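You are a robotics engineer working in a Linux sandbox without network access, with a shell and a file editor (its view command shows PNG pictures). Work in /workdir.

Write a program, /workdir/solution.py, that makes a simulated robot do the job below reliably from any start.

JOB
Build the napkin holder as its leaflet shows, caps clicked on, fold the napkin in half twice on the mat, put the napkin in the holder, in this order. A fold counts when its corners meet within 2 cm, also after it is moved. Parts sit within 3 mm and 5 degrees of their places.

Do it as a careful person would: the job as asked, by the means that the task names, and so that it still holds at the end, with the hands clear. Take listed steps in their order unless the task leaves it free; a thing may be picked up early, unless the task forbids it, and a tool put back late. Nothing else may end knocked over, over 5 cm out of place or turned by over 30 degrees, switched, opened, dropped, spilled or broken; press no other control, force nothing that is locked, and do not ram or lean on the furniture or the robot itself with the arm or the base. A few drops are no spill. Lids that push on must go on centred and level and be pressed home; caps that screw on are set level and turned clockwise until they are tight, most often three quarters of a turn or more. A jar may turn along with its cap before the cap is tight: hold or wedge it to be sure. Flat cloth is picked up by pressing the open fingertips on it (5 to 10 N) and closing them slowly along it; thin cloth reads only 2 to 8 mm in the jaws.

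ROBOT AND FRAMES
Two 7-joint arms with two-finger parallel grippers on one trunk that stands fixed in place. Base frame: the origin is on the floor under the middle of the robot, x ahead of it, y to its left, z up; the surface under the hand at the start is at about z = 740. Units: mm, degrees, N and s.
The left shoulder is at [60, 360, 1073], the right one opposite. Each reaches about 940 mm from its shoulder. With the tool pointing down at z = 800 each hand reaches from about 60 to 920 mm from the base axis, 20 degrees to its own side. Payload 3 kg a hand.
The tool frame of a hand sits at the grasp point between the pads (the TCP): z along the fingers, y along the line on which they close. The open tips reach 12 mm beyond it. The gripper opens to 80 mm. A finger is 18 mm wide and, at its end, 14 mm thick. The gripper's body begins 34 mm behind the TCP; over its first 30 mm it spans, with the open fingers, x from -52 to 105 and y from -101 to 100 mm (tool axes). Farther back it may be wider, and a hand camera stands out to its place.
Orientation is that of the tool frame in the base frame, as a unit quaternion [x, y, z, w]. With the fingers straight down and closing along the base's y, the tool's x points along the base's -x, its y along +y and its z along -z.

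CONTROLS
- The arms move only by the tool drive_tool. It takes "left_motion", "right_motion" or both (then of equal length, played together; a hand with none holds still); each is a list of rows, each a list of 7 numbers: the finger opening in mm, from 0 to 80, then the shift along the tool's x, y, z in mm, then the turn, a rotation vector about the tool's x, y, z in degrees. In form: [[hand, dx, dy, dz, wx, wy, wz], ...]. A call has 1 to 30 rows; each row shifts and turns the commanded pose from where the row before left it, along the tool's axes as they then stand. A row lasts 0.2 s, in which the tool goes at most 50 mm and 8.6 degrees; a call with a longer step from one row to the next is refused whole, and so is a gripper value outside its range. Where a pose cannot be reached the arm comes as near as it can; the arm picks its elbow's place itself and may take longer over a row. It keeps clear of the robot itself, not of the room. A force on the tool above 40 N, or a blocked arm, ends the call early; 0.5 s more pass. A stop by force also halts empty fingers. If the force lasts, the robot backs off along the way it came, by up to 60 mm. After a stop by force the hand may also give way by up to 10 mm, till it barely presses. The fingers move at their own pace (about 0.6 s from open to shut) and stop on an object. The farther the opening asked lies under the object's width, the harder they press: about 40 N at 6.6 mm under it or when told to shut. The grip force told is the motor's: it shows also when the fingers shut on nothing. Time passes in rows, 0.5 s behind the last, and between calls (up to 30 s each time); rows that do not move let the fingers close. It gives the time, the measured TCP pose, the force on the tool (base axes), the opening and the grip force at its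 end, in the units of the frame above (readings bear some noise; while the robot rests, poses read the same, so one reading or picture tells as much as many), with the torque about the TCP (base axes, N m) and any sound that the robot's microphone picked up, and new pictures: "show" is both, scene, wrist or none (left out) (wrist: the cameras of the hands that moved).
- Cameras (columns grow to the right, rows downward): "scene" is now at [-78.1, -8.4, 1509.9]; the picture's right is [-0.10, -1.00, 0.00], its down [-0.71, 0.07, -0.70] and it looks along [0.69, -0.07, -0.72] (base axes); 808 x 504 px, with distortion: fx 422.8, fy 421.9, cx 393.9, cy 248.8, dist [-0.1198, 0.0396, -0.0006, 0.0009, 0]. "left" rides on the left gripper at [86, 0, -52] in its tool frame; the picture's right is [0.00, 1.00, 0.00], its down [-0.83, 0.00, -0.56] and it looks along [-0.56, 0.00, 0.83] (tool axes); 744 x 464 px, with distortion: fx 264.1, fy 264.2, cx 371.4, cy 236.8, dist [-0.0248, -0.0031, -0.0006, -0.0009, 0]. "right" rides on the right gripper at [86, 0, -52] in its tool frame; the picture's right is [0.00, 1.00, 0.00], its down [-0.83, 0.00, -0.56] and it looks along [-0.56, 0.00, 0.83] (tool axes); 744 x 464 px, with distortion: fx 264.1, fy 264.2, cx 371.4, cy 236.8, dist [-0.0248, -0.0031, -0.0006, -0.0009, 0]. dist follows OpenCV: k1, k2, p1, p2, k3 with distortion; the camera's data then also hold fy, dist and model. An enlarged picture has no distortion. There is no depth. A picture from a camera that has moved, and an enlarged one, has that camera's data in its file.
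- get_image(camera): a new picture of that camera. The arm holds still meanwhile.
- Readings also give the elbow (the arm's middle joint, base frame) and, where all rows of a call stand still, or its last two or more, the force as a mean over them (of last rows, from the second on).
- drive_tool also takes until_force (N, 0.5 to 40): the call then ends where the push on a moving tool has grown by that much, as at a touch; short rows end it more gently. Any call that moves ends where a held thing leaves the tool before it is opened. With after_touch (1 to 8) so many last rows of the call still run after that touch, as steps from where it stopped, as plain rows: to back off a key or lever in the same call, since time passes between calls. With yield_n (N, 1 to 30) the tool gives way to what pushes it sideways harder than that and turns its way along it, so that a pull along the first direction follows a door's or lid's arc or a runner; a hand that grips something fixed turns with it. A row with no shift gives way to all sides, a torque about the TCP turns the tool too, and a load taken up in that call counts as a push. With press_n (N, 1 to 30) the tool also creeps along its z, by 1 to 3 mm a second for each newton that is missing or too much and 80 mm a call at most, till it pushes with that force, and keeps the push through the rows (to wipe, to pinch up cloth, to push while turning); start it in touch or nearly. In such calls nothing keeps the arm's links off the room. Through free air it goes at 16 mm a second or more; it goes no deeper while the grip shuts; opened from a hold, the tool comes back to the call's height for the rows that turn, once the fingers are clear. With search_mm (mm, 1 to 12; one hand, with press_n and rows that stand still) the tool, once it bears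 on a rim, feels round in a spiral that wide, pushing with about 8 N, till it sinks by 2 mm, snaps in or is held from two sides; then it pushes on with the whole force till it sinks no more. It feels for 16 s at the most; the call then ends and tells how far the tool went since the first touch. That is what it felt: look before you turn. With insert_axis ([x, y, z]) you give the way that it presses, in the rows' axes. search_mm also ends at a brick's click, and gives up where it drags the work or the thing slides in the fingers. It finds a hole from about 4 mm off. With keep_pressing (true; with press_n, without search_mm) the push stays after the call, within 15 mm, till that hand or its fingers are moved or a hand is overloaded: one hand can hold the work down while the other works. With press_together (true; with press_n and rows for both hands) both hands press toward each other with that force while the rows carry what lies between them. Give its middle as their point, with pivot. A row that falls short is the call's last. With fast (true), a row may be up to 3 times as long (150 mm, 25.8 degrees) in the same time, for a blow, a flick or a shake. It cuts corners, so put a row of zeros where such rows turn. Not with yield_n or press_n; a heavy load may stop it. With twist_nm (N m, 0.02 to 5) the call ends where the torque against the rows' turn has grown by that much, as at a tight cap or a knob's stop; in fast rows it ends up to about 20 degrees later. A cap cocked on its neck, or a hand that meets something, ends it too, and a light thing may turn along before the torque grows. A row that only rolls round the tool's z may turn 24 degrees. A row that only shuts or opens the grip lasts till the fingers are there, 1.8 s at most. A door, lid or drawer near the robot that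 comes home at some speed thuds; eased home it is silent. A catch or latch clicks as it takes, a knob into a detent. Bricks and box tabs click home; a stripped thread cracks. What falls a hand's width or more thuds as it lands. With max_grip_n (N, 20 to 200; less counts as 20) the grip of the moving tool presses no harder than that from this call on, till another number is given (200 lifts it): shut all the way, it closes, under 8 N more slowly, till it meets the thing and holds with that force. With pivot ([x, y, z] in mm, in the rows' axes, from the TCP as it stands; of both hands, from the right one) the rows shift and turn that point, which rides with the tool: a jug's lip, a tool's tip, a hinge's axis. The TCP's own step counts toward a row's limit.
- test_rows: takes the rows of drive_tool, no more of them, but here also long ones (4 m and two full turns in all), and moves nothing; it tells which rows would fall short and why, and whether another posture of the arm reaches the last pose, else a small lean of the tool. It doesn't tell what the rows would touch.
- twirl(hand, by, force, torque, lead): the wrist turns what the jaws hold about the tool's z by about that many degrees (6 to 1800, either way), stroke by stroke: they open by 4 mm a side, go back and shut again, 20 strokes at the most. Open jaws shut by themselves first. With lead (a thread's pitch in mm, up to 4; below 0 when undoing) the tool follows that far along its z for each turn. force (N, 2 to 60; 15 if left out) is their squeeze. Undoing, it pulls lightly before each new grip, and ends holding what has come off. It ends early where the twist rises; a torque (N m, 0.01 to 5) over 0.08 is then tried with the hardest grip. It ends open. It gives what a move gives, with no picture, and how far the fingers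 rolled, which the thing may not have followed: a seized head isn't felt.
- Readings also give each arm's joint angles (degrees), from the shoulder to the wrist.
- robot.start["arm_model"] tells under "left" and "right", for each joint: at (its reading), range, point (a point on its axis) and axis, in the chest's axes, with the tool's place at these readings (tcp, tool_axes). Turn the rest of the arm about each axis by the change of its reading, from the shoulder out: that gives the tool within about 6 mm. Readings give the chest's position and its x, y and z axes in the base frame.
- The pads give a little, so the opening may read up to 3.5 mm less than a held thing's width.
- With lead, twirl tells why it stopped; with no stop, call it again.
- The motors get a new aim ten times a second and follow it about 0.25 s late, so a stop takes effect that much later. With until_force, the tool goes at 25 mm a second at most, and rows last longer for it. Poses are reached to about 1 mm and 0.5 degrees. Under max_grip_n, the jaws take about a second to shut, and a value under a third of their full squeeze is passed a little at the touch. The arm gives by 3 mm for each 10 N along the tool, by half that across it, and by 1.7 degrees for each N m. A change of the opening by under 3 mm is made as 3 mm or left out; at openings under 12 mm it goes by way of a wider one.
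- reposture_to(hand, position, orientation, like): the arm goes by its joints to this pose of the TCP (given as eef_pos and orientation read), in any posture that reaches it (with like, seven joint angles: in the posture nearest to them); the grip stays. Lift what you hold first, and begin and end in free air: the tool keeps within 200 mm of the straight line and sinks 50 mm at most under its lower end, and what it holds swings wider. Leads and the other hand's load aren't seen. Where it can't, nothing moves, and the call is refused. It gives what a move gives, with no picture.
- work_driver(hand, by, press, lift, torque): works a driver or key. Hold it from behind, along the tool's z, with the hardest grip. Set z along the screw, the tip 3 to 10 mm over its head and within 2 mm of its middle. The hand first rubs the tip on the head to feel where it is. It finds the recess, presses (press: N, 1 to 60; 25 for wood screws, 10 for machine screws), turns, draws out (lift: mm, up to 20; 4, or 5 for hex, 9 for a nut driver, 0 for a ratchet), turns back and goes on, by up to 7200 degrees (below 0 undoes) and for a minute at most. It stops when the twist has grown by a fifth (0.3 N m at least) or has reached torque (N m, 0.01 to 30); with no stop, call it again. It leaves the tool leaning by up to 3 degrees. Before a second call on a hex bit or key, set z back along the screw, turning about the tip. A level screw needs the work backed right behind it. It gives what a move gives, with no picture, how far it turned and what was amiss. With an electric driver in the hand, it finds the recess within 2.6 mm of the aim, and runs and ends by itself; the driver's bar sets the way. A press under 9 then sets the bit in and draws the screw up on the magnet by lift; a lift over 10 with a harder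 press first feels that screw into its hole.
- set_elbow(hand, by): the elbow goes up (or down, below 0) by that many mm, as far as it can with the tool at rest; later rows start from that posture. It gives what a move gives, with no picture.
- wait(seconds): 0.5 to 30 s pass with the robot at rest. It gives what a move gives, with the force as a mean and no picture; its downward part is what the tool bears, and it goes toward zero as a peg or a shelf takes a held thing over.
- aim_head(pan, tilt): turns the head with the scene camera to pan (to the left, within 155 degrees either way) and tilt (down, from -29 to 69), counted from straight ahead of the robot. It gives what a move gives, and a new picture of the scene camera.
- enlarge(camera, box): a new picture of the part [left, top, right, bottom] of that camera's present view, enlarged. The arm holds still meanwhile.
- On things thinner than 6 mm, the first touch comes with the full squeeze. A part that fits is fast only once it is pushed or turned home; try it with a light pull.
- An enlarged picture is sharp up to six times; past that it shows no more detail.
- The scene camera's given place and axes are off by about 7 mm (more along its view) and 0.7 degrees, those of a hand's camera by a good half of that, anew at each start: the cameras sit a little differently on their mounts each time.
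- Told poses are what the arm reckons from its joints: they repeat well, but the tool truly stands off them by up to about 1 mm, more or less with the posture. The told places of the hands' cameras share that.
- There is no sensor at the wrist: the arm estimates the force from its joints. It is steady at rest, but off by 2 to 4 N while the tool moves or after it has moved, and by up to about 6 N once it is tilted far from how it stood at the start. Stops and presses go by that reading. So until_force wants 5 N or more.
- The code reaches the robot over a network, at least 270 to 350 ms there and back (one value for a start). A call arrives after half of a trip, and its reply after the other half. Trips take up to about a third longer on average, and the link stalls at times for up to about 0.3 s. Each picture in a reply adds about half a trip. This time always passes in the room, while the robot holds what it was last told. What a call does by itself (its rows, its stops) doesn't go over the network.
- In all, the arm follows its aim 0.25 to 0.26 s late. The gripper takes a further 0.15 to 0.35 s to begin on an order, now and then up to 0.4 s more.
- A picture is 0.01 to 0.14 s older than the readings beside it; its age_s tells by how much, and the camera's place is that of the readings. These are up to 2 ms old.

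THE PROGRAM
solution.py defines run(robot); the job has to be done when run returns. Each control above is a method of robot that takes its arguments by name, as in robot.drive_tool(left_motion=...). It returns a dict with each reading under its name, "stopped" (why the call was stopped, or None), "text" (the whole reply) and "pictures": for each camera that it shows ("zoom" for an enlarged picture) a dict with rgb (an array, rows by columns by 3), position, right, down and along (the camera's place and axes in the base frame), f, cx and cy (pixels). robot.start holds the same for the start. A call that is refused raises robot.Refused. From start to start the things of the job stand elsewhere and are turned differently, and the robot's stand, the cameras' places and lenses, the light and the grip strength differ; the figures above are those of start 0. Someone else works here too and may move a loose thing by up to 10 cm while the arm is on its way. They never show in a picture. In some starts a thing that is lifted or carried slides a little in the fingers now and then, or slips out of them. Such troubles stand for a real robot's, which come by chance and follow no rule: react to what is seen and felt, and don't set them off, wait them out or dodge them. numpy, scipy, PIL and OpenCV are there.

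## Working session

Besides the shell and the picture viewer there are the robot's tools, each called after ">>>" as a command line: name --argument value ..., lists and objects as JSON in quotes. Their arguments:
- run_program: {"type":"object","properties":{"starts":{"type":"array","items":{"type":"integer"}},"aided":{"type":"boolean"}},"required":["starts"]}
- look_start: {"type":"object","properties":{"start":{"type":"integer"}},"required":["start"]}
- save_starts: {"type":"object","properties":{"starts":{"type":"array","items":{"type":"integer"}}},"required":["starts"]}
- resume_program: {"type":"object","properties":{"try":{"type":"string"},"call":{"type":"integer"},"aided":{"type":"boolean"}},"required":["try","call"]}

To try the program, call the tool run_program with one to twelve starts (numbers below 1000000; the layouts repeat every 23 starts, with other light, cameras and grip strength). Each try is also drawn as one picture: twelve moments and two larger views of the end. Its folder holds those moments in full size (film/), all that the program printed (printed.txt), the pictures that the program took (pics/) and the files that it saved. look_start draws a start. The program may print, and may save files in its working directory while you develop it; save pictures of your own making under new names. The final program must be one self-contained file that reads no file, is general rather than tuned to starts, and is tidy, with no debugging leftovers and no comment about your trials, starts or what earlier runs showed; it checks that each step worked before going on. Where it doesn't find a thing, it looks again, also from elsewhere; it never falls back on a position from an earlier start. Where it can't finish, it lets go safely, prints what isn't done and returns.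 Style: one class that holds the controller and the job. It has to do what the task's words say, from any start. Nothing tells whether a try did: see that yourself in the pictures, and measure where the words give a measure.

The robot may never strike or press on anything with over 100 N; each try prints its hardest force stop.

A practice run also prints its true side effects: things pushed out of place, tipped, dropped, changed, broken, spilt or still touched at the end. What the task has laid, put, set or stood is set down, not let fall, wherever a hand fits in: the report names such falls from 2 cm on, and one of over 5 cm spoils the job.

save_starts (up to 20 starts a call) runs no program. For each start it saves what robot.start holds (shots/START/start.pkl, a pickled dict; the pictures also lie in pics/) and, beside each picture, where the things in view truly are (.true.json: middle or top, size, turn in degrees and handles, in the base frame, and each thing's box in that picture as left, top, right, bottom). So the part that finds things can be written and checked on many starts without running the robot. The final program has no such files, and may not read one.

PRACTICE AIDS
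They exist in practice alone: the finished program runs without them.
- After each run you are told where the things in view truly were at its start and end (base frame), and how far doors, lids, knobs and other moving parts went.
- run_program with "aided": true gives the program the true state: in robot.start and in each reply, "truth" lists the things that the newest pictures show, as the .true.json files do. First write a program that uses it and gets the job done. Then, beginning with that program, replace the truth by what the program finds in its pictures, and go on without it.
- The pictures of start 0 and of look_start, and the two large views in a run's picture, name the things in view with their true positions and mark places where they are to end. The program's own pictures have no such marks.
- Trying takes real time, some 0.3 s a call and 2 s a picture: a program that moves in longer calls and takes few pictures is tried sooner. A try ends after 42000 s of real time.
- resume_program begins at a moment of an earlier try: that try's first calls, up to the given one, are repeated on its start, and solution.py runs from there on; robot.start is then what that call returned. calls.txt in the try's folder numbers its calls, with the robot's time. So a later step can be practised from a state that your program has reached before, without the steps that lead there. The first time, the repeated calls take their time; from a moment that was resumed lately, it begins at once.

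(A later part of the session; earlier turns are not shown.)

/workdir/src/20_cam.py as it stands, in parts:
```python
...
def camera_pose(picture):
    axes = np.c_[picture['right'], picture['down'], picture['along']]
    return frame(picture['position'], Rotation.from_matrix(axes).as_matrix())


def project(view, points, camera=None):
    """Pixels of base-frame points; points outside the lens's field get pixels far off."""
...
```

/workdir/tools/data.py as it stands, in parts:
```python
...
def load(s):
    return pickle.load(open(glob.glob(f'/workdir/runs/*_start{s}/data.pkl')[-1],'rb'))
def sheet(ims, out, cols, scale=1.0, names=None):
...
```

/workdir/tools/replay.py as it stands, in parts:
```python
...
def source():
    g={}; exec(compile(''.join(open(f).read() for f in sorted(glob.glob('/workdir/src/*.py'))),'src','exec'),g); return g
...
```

```bash
cd /workdir && tail -n +1 dev/e6.py dev/e7.py dev/e8.py dev/e9.py dev/e10.py dev/e11.py dev/e12.py | cut -c1-230; cat tools/replay.py
```

```text
==> dev/e6.py <==
def run(robot):
    d = Dev(robot)
    nap(d)
    d.go('right', V(380, -450, 1000), tool(0))
    d.go('left', V(560, 150, 900), tool(0), show='both')
    O = np.array(d.things('napkin')[0]['corners'])
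    c = O.mean(0)
    pinch(d, {'left': (c, tool(0))}, g0=70, n=16, show='both'); nap(d)
    def one(*ways, **k): 
        r = d.path({'left': [(at(c + V(0, x, 0), z), None, None) for x, z in ways]}, **k); nap(d, '#%d w %s' % (len(d.log), r['left_width']))
    one((0, 850), step=15, show='both')
    one((0, 935), step=15, show='both')
    one((90, 935), step=15, hold=3, show='both')
    one((75, 905), (20, 840), step=10, show='both')
    one((-60, 775), (-80, 760), step=10, show='both')
    d.go('left', g=25, hold=2)
    d.go('left', at(c, 900), show='both'); nap(d)
    d.save()

==> dev/e7.py <==
def run(robot):
    d = Dev(robot)
    nap(d)
    O = np.array(d.things('napkin')[0]['corners']); c = O.mean(0)
    off = {'left': V(-60, 140, 0), 'right': V(60, -140, 0)}
    def P(c, a, z): return {h: (at(c + Rz(a) @ off[h], z[h] if isinstance(z, dict) else z), tool((-30 if h == 'left' else 40) + a)) for h in BOTH}
    carry(d, [P(c, 0, 900), P(c, 0, 775), P(c, 0, 757)], g=20)
    r = d.call('drive_tool', left_motion=[[20, 0, 0, 0, 0, 0, 0]] * 5, right_motion=[[20, 0, 0, 0, 0, 0, 0]] * 5, press_n=4)
    z = {h: d.pose(h)[0][2] for h in BOTH}; print(z)
    c2 = V(550, 90, 0)
    carry(d, [P(c + (c2 - c) * t, -75 * t, z) for t in np.linspace(0, 1, 11)[1:]], step=25, press_n=4, show='scene'); joints(d)
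    carry(d, [P(c2, -75, 880)], show='both'); joints(d)
    O = np.array(d.things('napkin')[0]['corners']); c = O.mean(0)
    carry(d, [pair(c, 105, 150, 880)], g=50, show='both'); joints(d)
    carry(d, [pair(c, 105, 100, 860)], g=50); joints(d)
    carry(d, [pair(c, 105, 68, 830)], g=50, show='both'); joints(d)
    carry(d, [pair(c, 105, 68, 780)], g=50, show='both'); joints(d)
    d.save()

==> dev/e8.py <==
def run(robot):
    d = Dev(robot)
    nap(d)
    O = np.array([[363, 120, 0], [410, -39.5, 0], [730, 55.5, 0], [685, 215, 0]], float)
    a, b = (O[0] + O[3]) / 2, (O[1] + O[2]) / 2; c = (a + b) / 2; phi = ang(a - b); half = np.linalg.norm(a - b) / 2 - 16
    print(c, phi, half)
    pinch(d, pair(c, phi, half, 0), g0=60, n=14, show='both'); nap(d); joints(d)
    carry(d, [pair(c, phi, half, 850)], step=15, show='both')
    carry(d, [pair(c, phi, half, 945)], step=15, show='both')
    c = V(540, 80, 0); u = V(1, 0, 0)
    carry(d, [pair(c + u * 150, 90, half, 945)], step=15, hold=3, show='both'); joints(d)
    carry(d, [pair(c + u * 145, 90, half, 905), pair(c + u * 90, 90, half, 840)], step=10, show='both')
    carry(d, [pair(c + u * 15, 90, half, 775), pair(c, 90, half, 760)], step=10, show='both')
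    d.path({h: [(None, None, 30)] for h in BOTH}, hold=2)
    carry(d, [pair(c, 90, half, 820), pair(c, 90, 150, 900)], show='both')
    d.save()

==> dev/e9.py <==
G0, F, N = 80, 8, 18
def run(robot):
    d = Dev(robot)
    nap(d)
    O = np.array([[363, 120, 0], [410, -39.5, 0], [730, 55.5, 0], [685, 215, 0]], float)
    a, b = (O[0] + O[3]) / 2, (O[1] + O[2]) / 2; c = (a + b) / 2; phi = ang(a - b); half = np.linalg.norm(a - b) / 2 - 16
    pinch(d, pair(c, phi, half, 0), g0=G0, n=N, f=F, show='both'); nap(d); joints(d)
    carry(d, [pair(c, phi, half, 850)], step=15, show='both')
    carry(d, [pair(c, phi, half, 945)], step=15, show='both')
    c = V(540, 80, 0); u = V(1, 0, 0)
    carry(d, [pair(c + u * 150, 90, half, 945)], step=15, hold=3, show='both'); joints(d)
    carry(d, [pair(c + u * 145, 90, half, 895), pair(c + u * 90, 90, half, 830)], step=10, show='both')
    carry(d, [pair(c + u * 25, 90, half, 775), pair(c, 90, half, 760)], step=10, show='both')
    d.path({h: [(None, None, 30)] for h in BOTH}, hold=2)
    carry(d, [pair(c, 90, half, 820), pair(c, 90, 150, 900)], show='both')
    d.save()

==> dev/e10.py <==
def run(robot):
    d = Dev(robot)
    nap(d)
    half = 66; G0 = 80; inner = 62
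    c = V(514 + inner - G0 / 2, 78, 0); u = V(1, 0, 0)
    carry(d, [pair(c, 90, half, 850), pair(c, 90, half, 775), pair(c, 90, half, 760)], g=G0)
    d.call('drive_tool', **{h + '_motion': [[G0] + [0] * 6] * 6 for h in BOTH}, press_n=8); jaws(d)
    for gs in ((72, 64, 56, 48), (40, 32), (24, 16), (0, 0)):
        r = d.call('drive_tool', **{h + '_motion': [[g] + [0] * 6 for g in gs] for h in BOTH}, press_n=8, show='scene'); jaws(d)
        nap(d, '%s %s %s %s t %s' % (r['left_width'], r['right_width'], r['left_eef_pos'], r['right_eef_pos'], r['time']))
    d.grip = {h: 0 for h in BOTH}
    carry(d, [pair(c + u * 20, 90, half, 800), pair(c + u * 60, 90, half, 850)], step=15, show='both')
    carry(d, [pair(c + u * 120, 90, half, 925)], step=15, show='both')
    c = V(540, 80, 0)
    carry(d, [pair(c + u * 120, 90, half, 875), pair(c + u * 80, 90, half, 825)], step=10, show='both')
    carry(d, [pair(c + u * 25, 90, half, 775), pair(c, 90, half, 760)], step=10, show='both')
    d.path({h: [(None, None, 30)] for h in BOTH}, hold=2)
    carry(d, [pair(c, 90, half, 820), pair(c, 90, 150, 900)], show='both')
    d.save()

==> dev/e11.py <==
def camR(pic): return np.c_[pic['right'], pic['down'], pic['along']]
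def run(robot):
    d = Dev(robot); h = 'right'
    T0 = np.array(robot.start['arm_model'][h]['tool_axes']).T
    M = T0.T @ camR(robot.start['pictures'][h]); print(np.round(M * 1000, 1))
    H = d.things('holder')[0]; c = V(*H['centre']); yaw = (H['yaw'] + 45) % 90 - 45
    pan = [t for t in robot.start['truth'] if t['name'] == 'lettered panel']
    d.go('left', V(400, 600, 1050), tool(0))
    for a in (0, 90, 180):
        r = d.go(h, V(*c[:2], 930) + Rz(yaw + a) @ V(-20, 0, 0), tool(yaw + a), 80, show='wrist')
        for sx, sy in ((1, 1), (1, -1), (-1, -1), (-1, 1)):
            d.zoom(h, r['pictures'][h], c + Rz(yaw) @ V(111 * sx, 111 * sy, 10), 90)
    d.go(h, None, tool(yaw + 90))
    P = V(*pan[0]['centre']); py = pan[0]['yaw']
    d.go(h, V(*P[:2], 900) + Rz(py) @ V(-20, 0, 0), tool(py), 80, show='wrist')
    d.go(h, V(*P[:2], 820), tool(py), 20, show='wrist')
    goal, G = V(*P[:2], 810), tool(py)
    def report(tag):
        pic = d.call('get_image', camera=h)['pictures'][h]; R = camR(pic) @ M.T
        e = d.pose(h)[0] - goal; w = Rot.from_matrix(R @ G.T).as_rotvec(degrees=True)
        print(tag, np.round(e, 2), ['%.2f' % x for x in w], 'cam', pic['position'] - goal); return e, w, R
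    d.go(h, goal, G)
    for k in range(6):
        e, w, R = report('it%d' % k)
        d.call('drive_tool', right_motion=[[20] + list(R.T @ -e) + list(R.T @ -w)])
    report('end'); d.call('wait', seconds=2); report('waited')
    d.call('drive_tool', right_motion=[[20] + [0] * 6] * 2); report('zero')
    for k in range(4):
        d.call('drive_tool', right_motion=[[20, 0, 0, 3, 0, 0, 0]]); goal = goal - V(0, 0, 3); report('down')
    d.go(h, V(*P[:2], 776), G, step=10, show='wrist')
    r = d.go(h, g=0, hold=2, show='wrist'); print(r['text'][r['text'].index('right_eef'):][:300])
    r = d.go(h, V(*P[:2], 850), G, step=20, show='both'); print(r['right_width'], r['right_finger_force'], [t for t in d.truth if 'lettered' in t['name']])
    d.call('enlarge', camera=h, box=[130, 0, 614, 300]); d.call('enlarge', camera=h, box=[250, 270, 494, 420])
    S = c + Rz(yaw) @ V(111, 0, 0)
    d.go(h, V(*S[:2], 870) + Rz(yaw + 90) @ V(-40, 0, 0), tool(yaw + 90), show='both')
    d.go(h, V(*S[:2], 826), tool(yaw + 90), show='both'); print([t for t in d.truth if 'lettered' in t['name']], S)
    r = d.call('drive_tool', right_motion=[[0] * 7] * 10, press_n=8, search_mm=4, show='both'); print(r['text'][r['text'].index('right_eef'):])
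    print(d.truth[:5])
    d.save()

==> dev/e12.py <==
def tail(r, h):
    return ' | '.join(l for l in r['text'].split('\n') if any(w in l for w in ('since', 'stop', 'sound', 'click', 'heard')) ) 
def run(robot):
    d = Dev(robot); h = 'right'
    H = d.things('holder')[0]; c = V(*H['centre']); yaw = (H['yaw'] + 45) % 90 - 45
    caps = [V(*t['centre']) for t in d.things('snow cap')]; print(caps)
    d.go('left', V(400, 600, 1050), tool(0))
    tests = [((1, 1), 0, V(0, 0, 0), 25, None), ((1, -1), 0, V(1.5, 1.5, 0), 25, 4), ((-1, 1), 15, V(0, 0, 0), 25, 4), ((-1, -1), 0, V(-3, 1, 0), 12, 5)]
    caps.sort(key=lambda p: -p[0])
    for P, (s, tilt, off, f, search) in zip(caps, tests):
        R = tool(0, tilt, 0) if tilt == 0 else tool(180, tilt, 0)
        if tilt: d.go(h, at(P, 880), tool(90), 40)
        r = d.go(h, at(P, 880), R, 40, show='wrist')
        near = min(d.things('snow cap'), key=lambda t: np.linalg.norm(V(*t['centre']) - P)); P = V(*near['centre'])
        r = d.go(h, at(P, 790), R, 40, show='wrist')
        d.go(h, at(P, 757), R, 40, step=15, show='wrist')
        r = d.go(h, g=0, hold=2, show='wrist'); print('grip', r[h + '_eef_pos'], r[h + '_width'], r[h + '_finger_force'])
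        r = d.go(h, at(P, 860), R, show='wrist'); print('lift', r[h + '_eef_pos'], r[h + '_width'], [t for t in d.things('snow cap') if t['centre'][2] > 830])
        d.call('enlarge', camera=h, box=[272, 280, 472, 405])
        S = c + Rz(yaw) @ V(111 * s[0], 111 * s[1], 0) + off
        d.go(h, at(S, 860), R)
        r = d.go(h, at(S, 820), R, show='wrist'); print('hover', r[h + '_eef_pos'], S - off, [t for t in d.things('snow cap') if t['centre'][2] > 803], d.things('holder'))
        d.call('enlarge', camera=h, box=[252, 240, 492, 390])
        k = dict(search_mm=search) if search else {}
        if tilt: k['insert_axis'] = [float(x) for x in R.T @ V(0, 0, -1)]
        r = d.call('drive_tool', right_motion=[[0] * 7] * 15, press_n=f, show='wrist', **k)
        print('press', r['time'], r[h + '_eef_pos'], r[h + '_contact_force'], r[h + '_width'], tail(r, h), [k for k in r if 'sound' in k], [t for t in d.things('snow cap') if t['centre'][2] > 780])
        d.call('enlarge', camera=h, box=[252, 240, 492, 390])
        d.go(h, g=40, hold=1)
        r = d.go(h, at(S, 880), R, show='wrist'); print('after', [t for t in d.things('snow cap') if t['centre'][2] > 780], d.things('holder'))
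        if tilt: d.go(h, None, tool(90))
    d.save()
"""Replays a logged run through the present src; stops at call `upto`. Use: job, g = replay(dir, upto)"""
import sys, glob, pickle, os, numpy as np, cv2
sys.path.insert(0,'/workdir/tools')
from data import sheet
from PIL import Image
def rundir(s):
    s=str(s); return s if '/' in s else sorted(glob.glob(f'/workdir/runs/*_start{s}'))[-1]
def load_log(d):
    d=rundir(d); L=pickle.load(open(d+'/log.pkl','rb'))
    files=[f for f in sorted(glob.glob(d+'/pics/*.png'), key=lambda f:(int(os.path.basename(f).split('_')[0]),f)) if not os.path.basename(f).startswith('000')]
    i=0
    for name,k,r,st in L:
        for c in sorted(r['cams']):
            r['cams'][c]['file']=files[i] if i<len(files) else None; i+=1
    return L
class Done(BaseException): pass
class Fake:
    class Refused(Exception): pass
    def __init__(s,d,upto):
        s.L=load_log(d); s.i=0; s.upto=upto or len(s.L); s.start=pickle.load(open(rundir(d)+'/start.pkl','rb'))
    def __getattr__(s,name):
        def f(**k):
            if s.i>=s.upto: s.next=(name,k); raise Done()
            n,kk,r,st=s.L[s.i]
            if n!=name: print('diverged at',s.i+1,n,name); raise Done()
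            s.i+=1; r=dict(r); r['pictures']={c:dict(p,rgb=np.array(Image.open(p['file']).convert('RGB'))) for c,p in r['cams'].items()}
            return r
        return f
def source():
    g={}; exec(compile(''.join(open(f).read() for f in sorted(glob.glob('/workdir/src/*.py'))),'src','exec'),g); return g
def replay(d,upto=None,g=None):
    g=g or source(); job=g['NapkinJob'](Fake(d,upto)); look=job.look; job.seen=[]
    def keep(c): v=look(c); job.seen=job.seen[-3:]+[v]; return v
    job.look=keep
    try: job.run()
    except Done: pass
    return job,g
def pic(d,n,L=None):
    L=L or load_log(d)
    while not L[n-1][2]['cams']: n-=1
    return np.array(Image.open(list(L[n-1][2]['cams'].values())[0]['file']).convert('RGB'))
def truth(r,name): return [t for t in r.get('truth') or [] if t['name']==name and 'centre' in t]
def show(d,ns,cols=2,scale=1.0,crop=None):
    L=load_log(d); ims=[pic(d,n,L) for n in ns]
    if crop: ims=[i[crop[1]:crop[3],crop[0]:crop[2]] for i in ims]
    sheet(ims,'/workdir/v/a.png',cols,scale,list(ns))
def view_at(job,g,L,n):
    """The view of logged call n, with the job's present calibration."""
    class R:
        def get_image(s,camera): return {'pictures':{camera:dict(L[n-1][2]['cams'][camera],rgb=pic(None,n,L))}}
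    for k in range(n): job.reading.update(L[k][2])
    keep=job.robot; job.robot=R(); v=g['NapkinJob'].look(job,L[n-1][1]['camera']); job.robot=keep; return v
def draw(g,v,outline,pose,scale=2,img=None,col=(255,0,0)):
    if img is None:
        img=v['rgb'].copy(); img[v['covered']>0.5]=img[v['covered']>0.5]*0.7+np.array([0,0,70]); img=cv2.resize(img,None,fx=scale,fy=scale,interpolation=cv2.INTER_CUBIC)
    pts,pix,_,_,_=g['edge_profiles'](v,outline,g['inverse'](v['camera'])@pose,2)
    for u in pix: cv2.circle(img,tuple(np.round(((u+0.5)*scale-0.5)*16).astype(int)),14,col,-1,cv2.LINE_AA,4)
    return img
np.set_printoptions(precision=2,suppress=True,linewidth=220)
```

View /workdir/start0/pics/000_scene.png

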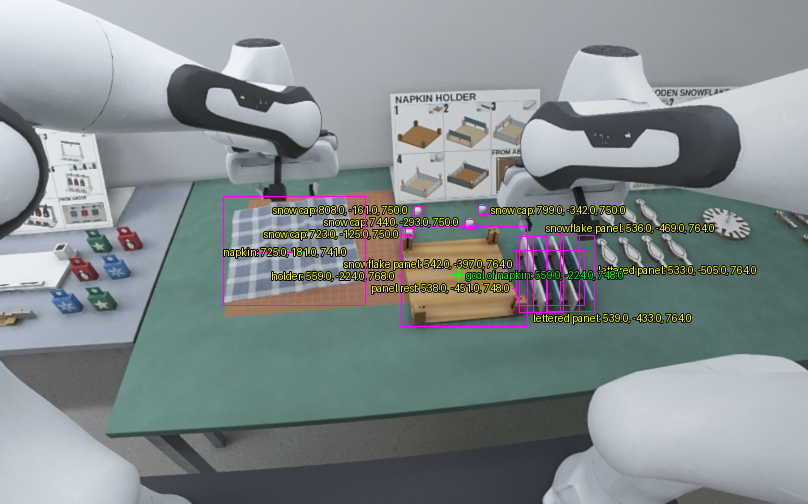

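```bash
cd /workdir && tail -n +1 dev/e4.py dev/e5.py | cut -c1-230; cat tools/data.py | head -40; ls shots | head -50 | tr '\n' ' '; python - <<'E'
import json,glob,numpy as np
for s in range(23):
    T={}
    for f in glob.glob(f'/workdir/shots/{s}/pics/*.true.json')+glob.glob(f'/workdir/shots/{s}/*.true.json'):
        j=json.load(open(f)); j=j if isinstance(j,list) else j.get('things',j)
        for t in j: T.setdefault(t['name'],t)
    n=T.get('napkin'); m=T.get('mat') or T.get('folding mat'); h=T.get('holder')
    if s==0: print(list(T), n)
    print(s, n and (n['centre'][:2],n.get('yaw')), m and m['centre'][:2], h and (h['centre'][:2],h['yaw']))
E
```

```text
==> dev/e4.py <==
def run(robot):
    d = Dev(robot)
    C = nap(d); NL, NR, FR, FL = C
    my = d.things('mat')[0]['top'][1]
    u = unit(FL - NL + FR - NR); v = unit(NL - NR); yaw = ang(u)
    d.call('aim_head', pan=5, tilt=50)
    pl, pr = NL + 25 * u - 25 * v, NR + 25 * u + 25 * v
    W = np.linalg.norm(pl - pr)
    d.path({'left': [(at(pl, 900), tool(yaw - 90), 20)], 'right': [(at(pr, 900), tool(yaw - 90), 20)]})
    d.path({'left': [(at(pl, 780), None, 20), (at(pl, 757), None, 20)], 'right': [(at(pr, 780), None, 20), (at(pr, 757), None, 20)]})
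    r = d.call('drive_tool', left_motion=[[20, 0, 0, 0, 0, 0, 0]] * 4, right_motion=[[20, 0, 0, 0, 0, 0, 0]] * 4, press_n=4)
    print(r['text'])
    zl, zr = d.pose('left')[0][2], d.pose('right')[0][2]
    c = V(560 - 142, my + 20, 0)
    d.path({'left': [(at(c + V(0, W / 2, 0), zl), tool(-90), 20)], 'right': [(at(c - V(0, W / 2, 0), zr), tool(-90), 20)]}, step=15, press_n=4, show='scene')
    nap(d)
    d.path({h: [(at(d.pose(h)[0], 850), None, 30)] for h in ('left', 'right')}, show='scene')
    NL, NR, FR, FL = nap(d)
    a, b = (NL + FL) / 2, (NR + FR) / 2; v = unit(a - b); yaw = ang(v) - 90; u = dirv(yaw)
    pl, pr = a - 18 * v, b + 18 * v
    d.path({'left': [(at(pl, 850), tool(yaw + 90), 30)], 'right': [(at(pr, 850), tool(yaw - 90), 30)]}, show='both')
    pinch(d, {'left': (pl, tool(yaw + 90)), 'right': (pr, tool(yaw - 90))}, show='both'); nap(d)
    def both(*ways, **k): 
        d.path({'left': [(at(pl + u * x, z), None, None) for x, z in ways], 'right': [(at(pr + u * x, z), None, None) for x, z in ways]}, **k); nap(d)
    both((0, 850), step=15, show='both')
    both((0, 935), step=15, show='both')
    both((150, 935), step=15, hold=3, show='both')
    both((135, 915), (80, 850), step=10, show='both')
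    both((0, 775), (-20, 760), step=10, show='both')
    d.path({h: [(None, None, 25)] for h in ('left', 'right')}, hold=2)
    d.path({h: [(at(d.pose(h)[0], 900), None, 30)] for h in ('left', 'right')}, show='both'); nap(d)
    d.save()

==> dev/e5.py <==
def run(robot):
    d = Dev(robot)
    NL, NR, FR, FL = nap(d)
    a, b = (NL + FL) / 2, (NR + FR) / 2; v = unit(a - b); yaw = ang(v) - 90; u = dirv(yaw)
    pl, pr = a - 18 * v, b + 18 * v
    pinch(d, {'left': (pl, tool(yaw - 90)), 'right': (pr, tool(yaw - 90))}, g0={'left': 50, 'right': 50}, show='both'); nap(d)
    def both(*ways, **k): 
        r = d.path({'left': [(at(pl + u * x, z), None, None) for x, z in ways], 'right': [(at(pr + u * x, z), None, None) for x, z in ways]}, **k); nap(d, '#%d w %s %s' % (len(d.log), r['left_width'], r['right_width']))
    both((0, 850), step=15, show='both')
    both((0, 935), step=15, show='both')
    both((150, 935), step=15, hold=3, show='both')
    both((135, 905), (80, 840), step=10, show='both')
    both((0, 775), (-20, 760), step=10, show='both')
    d.path({h: [(None, None, 25)] for h in ('left', 'right')}, hold=2)
    d.path({h: [(at(d.pose(h)[0], 900), None, 30)] for h in ('left', 'right')}, show='both'); nap(d)
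    d.save()
import pickle, glob, numpy as np, cv2
from PIL import Image, ImageDraw
def load(s):
    return pickle.load(open(glob.glob(f'/workdir/runs/*_start{s}/data.pkl')[-1],'rb'))
def sheet(ims, out, cols, scale=1.0, names=None):
    ims=[Image.fromarray(np.clip(i,0,255).astype(np.uint8)).convert('RGB') for i in ims]
    w=int(max(i.width for i in ims)*scale); h=int(max(i.height for i in ims)*scale)
    S=Image.new('RGB',(w*cols,h*((len(ims)+cols-1)//cols)))
    for k,i in enumerate(ims):
        if scale!=1: i=i.resize((int(i.width*scale),int(i.height*scale)),Image.LANCZOS)
        if names:
            d=ImageDraw.Draw(i); t=str(names[k]); d.rectangle([0,0,6*len(t)+4,12],fill=(0,0,0)); d.text((2,0),t,fill=(255,255,0))
        S.paste(i,((k%cols)*w,(k//cols)*h))
    S.save(out)
0 1 10 11 12 13 14 15 16 17 18 19 2 20 21 22 23 24 25 3 4 5 6 7 8 9 ['holder', 'snowflake panel', 'lettered panel', 'snow cap', 'napkin', 'mat', 'panel rest'] {'name': 'napkin', 'centre': [725.0, 181.0, 741.0], 'corners': [[540.0, 328.0, 741.0], [576.0, -4.0, 741.0], [910.0, 40.0, 741.0], [874.0, 356.0, 741.0]], 'top_z': 751.0, 'own_corners': [[540.0, 328.0, 741.0], [576.0, -4.0, 741.0], [910.0, 40.0, 741.0], [874.0, 356.0, 741.0]], 'lies_open': 0.98, 'box': [223, 196, 365, 305]}Traceback (most recent call last):
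  File "<stdin>", line 9, in <module>
KeyError: 'centre'
```

```bash
cd /workdir && python - <<'E'
import json,glob,numpy as np
for s in range(23):
    T={}
    for f in glob.glob(f'/workdir/shots/{s}/pics/*.true.json')+glob.glob(f'/workdir/shots/{s}/*.true.json'):
        j=json.load(open(f)); j=j if isinstance(j,list) else j.get('things',j)
        for t in j: T.setdefault(t['name'],t)
    n=T.get('napkin'); m=T.get('mat'); h=T.get('holder')
    if s==0: print(m, h)
    C=np.array(n['own_corners']); e=C[2]-C[1]+C[3]-C[0]
    print(s, np.int_(n['centre'][:2]), int(np.degrees(np.arctan2(e[1],e[0]))), 'mat',np.int_(m['top'][:2]), 'h',np.int_(h['centre'][:2]), int((h['yaw']+45)%90-45))
E
```

```text
{'name': 'mat', 'top': [710.0, 110.0, 740.0], 'size': [410.0, 410.0], 'yaw': 90.0} {'name': 'holder', 'centre': [559.0, -224.0, 768.0], 'size': [246.0, 246.0, 56.0], 'yaw': -90.0, 'tilt': 0, 'foot_top_z': [740.0, 796.0], 'box': [401, 226, 527, 326]}
0 [725 181] 6 mat [710 110] h [ 559 -224] 0
1 [692 366] 13 mat [710 360] h [623   6] 5
2 [695 201] 0 mat [710 160] h [ 652 -169] -3
3 [710 360] 5 mat [710 360] h [586  24] -2
4 [737 259] 4 mat [710 260] h [528 -69] -7
5 [652 278] -4 mat [710 260] h [647 -97] 6
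6 [712 323] 17 mat [710 260] h [620 -95] 11
7 [687 306] 12 mat [710 260] h [559 -68] 3
8 [737 172] 4 mat [710 160] h [ 596 -195] 0
9 [733 291] -2 mat [710 260] h [611 -67] 3
10 [735 314] 5 mat [710 260] h [558 -74] 3
11 [720 311] 3 mat [710 260] h [589 -80] 16
12 [750  99] 6 mat [710  60] h [ 615 -285] -4
13 [742 317] 9 mat [710 260] h [ 584 -102] 4
14 [763 321] 11 mat [710 260] h [559 -82] 1
15 [671 389] 23 mat [710 360] h [563  23] 2
16 [746 308] 2 mat [710 260] h [540 -82] -9
17 [715 263] 8 mat [710 210] h [ 563 -137] -13
18 [680 280] -7 mat [710 260] h [ 610 -100] 2
19 [683 304] 8 mat [710 260] h [596 -92] 3
20 [740 377] 15 mat [710 360] h [583 -13] 1
21 [691 334] -12 mat [710 260] h [543 -66] 1
22 [719 405] 28 mat [710 360] h [552  15] 0
```

```bash
cd /workdir && ls runs/025_start64 runs/025_start64/film; grep -h -A12 -i "side effect" -r runs/025_start64/*.txt | head -5; cat runs/008_start12/printed.txt | cut -c1-200 | head -30
```

```text
runs/025_start64:
calls.txt
film
film.png
log.pkl
pics
printed.txt
solution.py
spy.txt
start.pkl

runs/025_start64/film:
00_0s.png
01_14s.png
02_35s.png
03_57s.png
04_85s.png
05_113s.png
06_136s.png
07_174s.png
08_218s.png
09_274s.png
10_341s.png
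11_412s.png
 NAP own [[393, 248, 741], [394, -87, 741], [731, -84, 741], [729, 246, 741]] out [[393, 248], [394, -87], [731, -84], [729, 246]] top 747.0 open 0.98 D [335 337 330 336 474 472]
PINCH #3 t=29.7 (21) left [562.0, 228.8, 754.2] off [ 0.9 -0.2] F [-0.7, -0.5, 8.3] w 1.9 44.0 None
PINCH #3 t=29.7 (21) right [563.6, -67.2, 752.7] off [1.2 0.3] F [-0.4, 1.2, 6.5] w 1.9 43.6 None
 NAP own [[417, 251, 741], [419, -88, 741], [713, -86, 741], [709, 247, 741]] out [[417, 251], [419, -88], [713, -86], [709, 247]] top 762.0 open 0.89 D [339 294 333 292 449 443]
#4 w 1.9 1.9 NAP own [[465, 249, 741], [466, -88, 741], [659, -85, 741], [654, 243, 741]] out [[465, 249], [466, -88], [659, -85], [654, 243]] top 851.0 open 0.56 D [337 193 328 189 386 381]
#5 w 1.9 1.9 NAP own [[563, 250, 769], [560, -87, 770], [562, -86, 770], [564, 244, 770]] out [[560, 249], [558, -86], [563, -86], [563, 250]] top 938.0 open 0.09 D [337   2 330   6 336 331]
#6 w 1.9 1.9 NAP own [[716, 250, 770], [714, -87, 773], [717, -86, 772], [718, 244, 771]] out [[709, 245], [712, -86], [717, -86], [716, 250]] top 940.0 open 0.1 D [337   3 330   6 336 331]
#7 w 1.9 1.9 NAP own [[703, 251, 741], [698, -88, 741], [706, -85, 741], [704, 242, 742]] out [[631, 248], [633, -86], [706, -85], [703, 251]] top 845.0 open 0.25 D [339   9 327   9 336 330]
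#8 w 1.9 1.9 NAP own [[689, 253, 741], [689, -86, 741], [694, -84, 741], [691, 244, 742]] out [[540, 246], [543, -83], [694, -84], [689, 253]] top 765.0 open 0.49 D [339   5 328   9 337 330]
 NAP own [[689, 253, 741], [689, -86, 741], [695, -84, 741], [692, 244, 742]] out [[527, 248], [527, -84], [695, -84], [689, 253]] top 755.0 open 0.5 D [339   6 328  10 337 330]
```

```bash
cd /workdir/tools && cat > t14.py <<'E'
from replay import *
g=source(); globals().update({k:v for k,v in g.items() if not k.startswith('__') and k not in ('sample',)})
ims=[]
for s in (0,1,2,12,15,22):
    st=pickle.load(open(f'/workdir/shots/{s}/start.pkl','rb')); p=st['pictures']['scene']
    v=dict(p,camera=camera_pose(p))
    xs=np.arange(1100,100,-4.); ys=np.arange(800,-500,-4.)
    P=np.stack(np.broadcast_arrays(xs[:,None],ys[None],740.),-1)
    im=g['sample'](p['rgb'],project(v,P)).copy()
    for x in (300,500): im[int((1100-x)/4),::4]=(255,0,0)
    for y in (0,400): im[::4,int((800-y)/4)]=(255,0,0)
    ims.append(im)
sheet(ims,'/workdir/v/a.png',3,1,[0,1,2,12,15,22])
E
python t14.py
```

```text
(no output)
```

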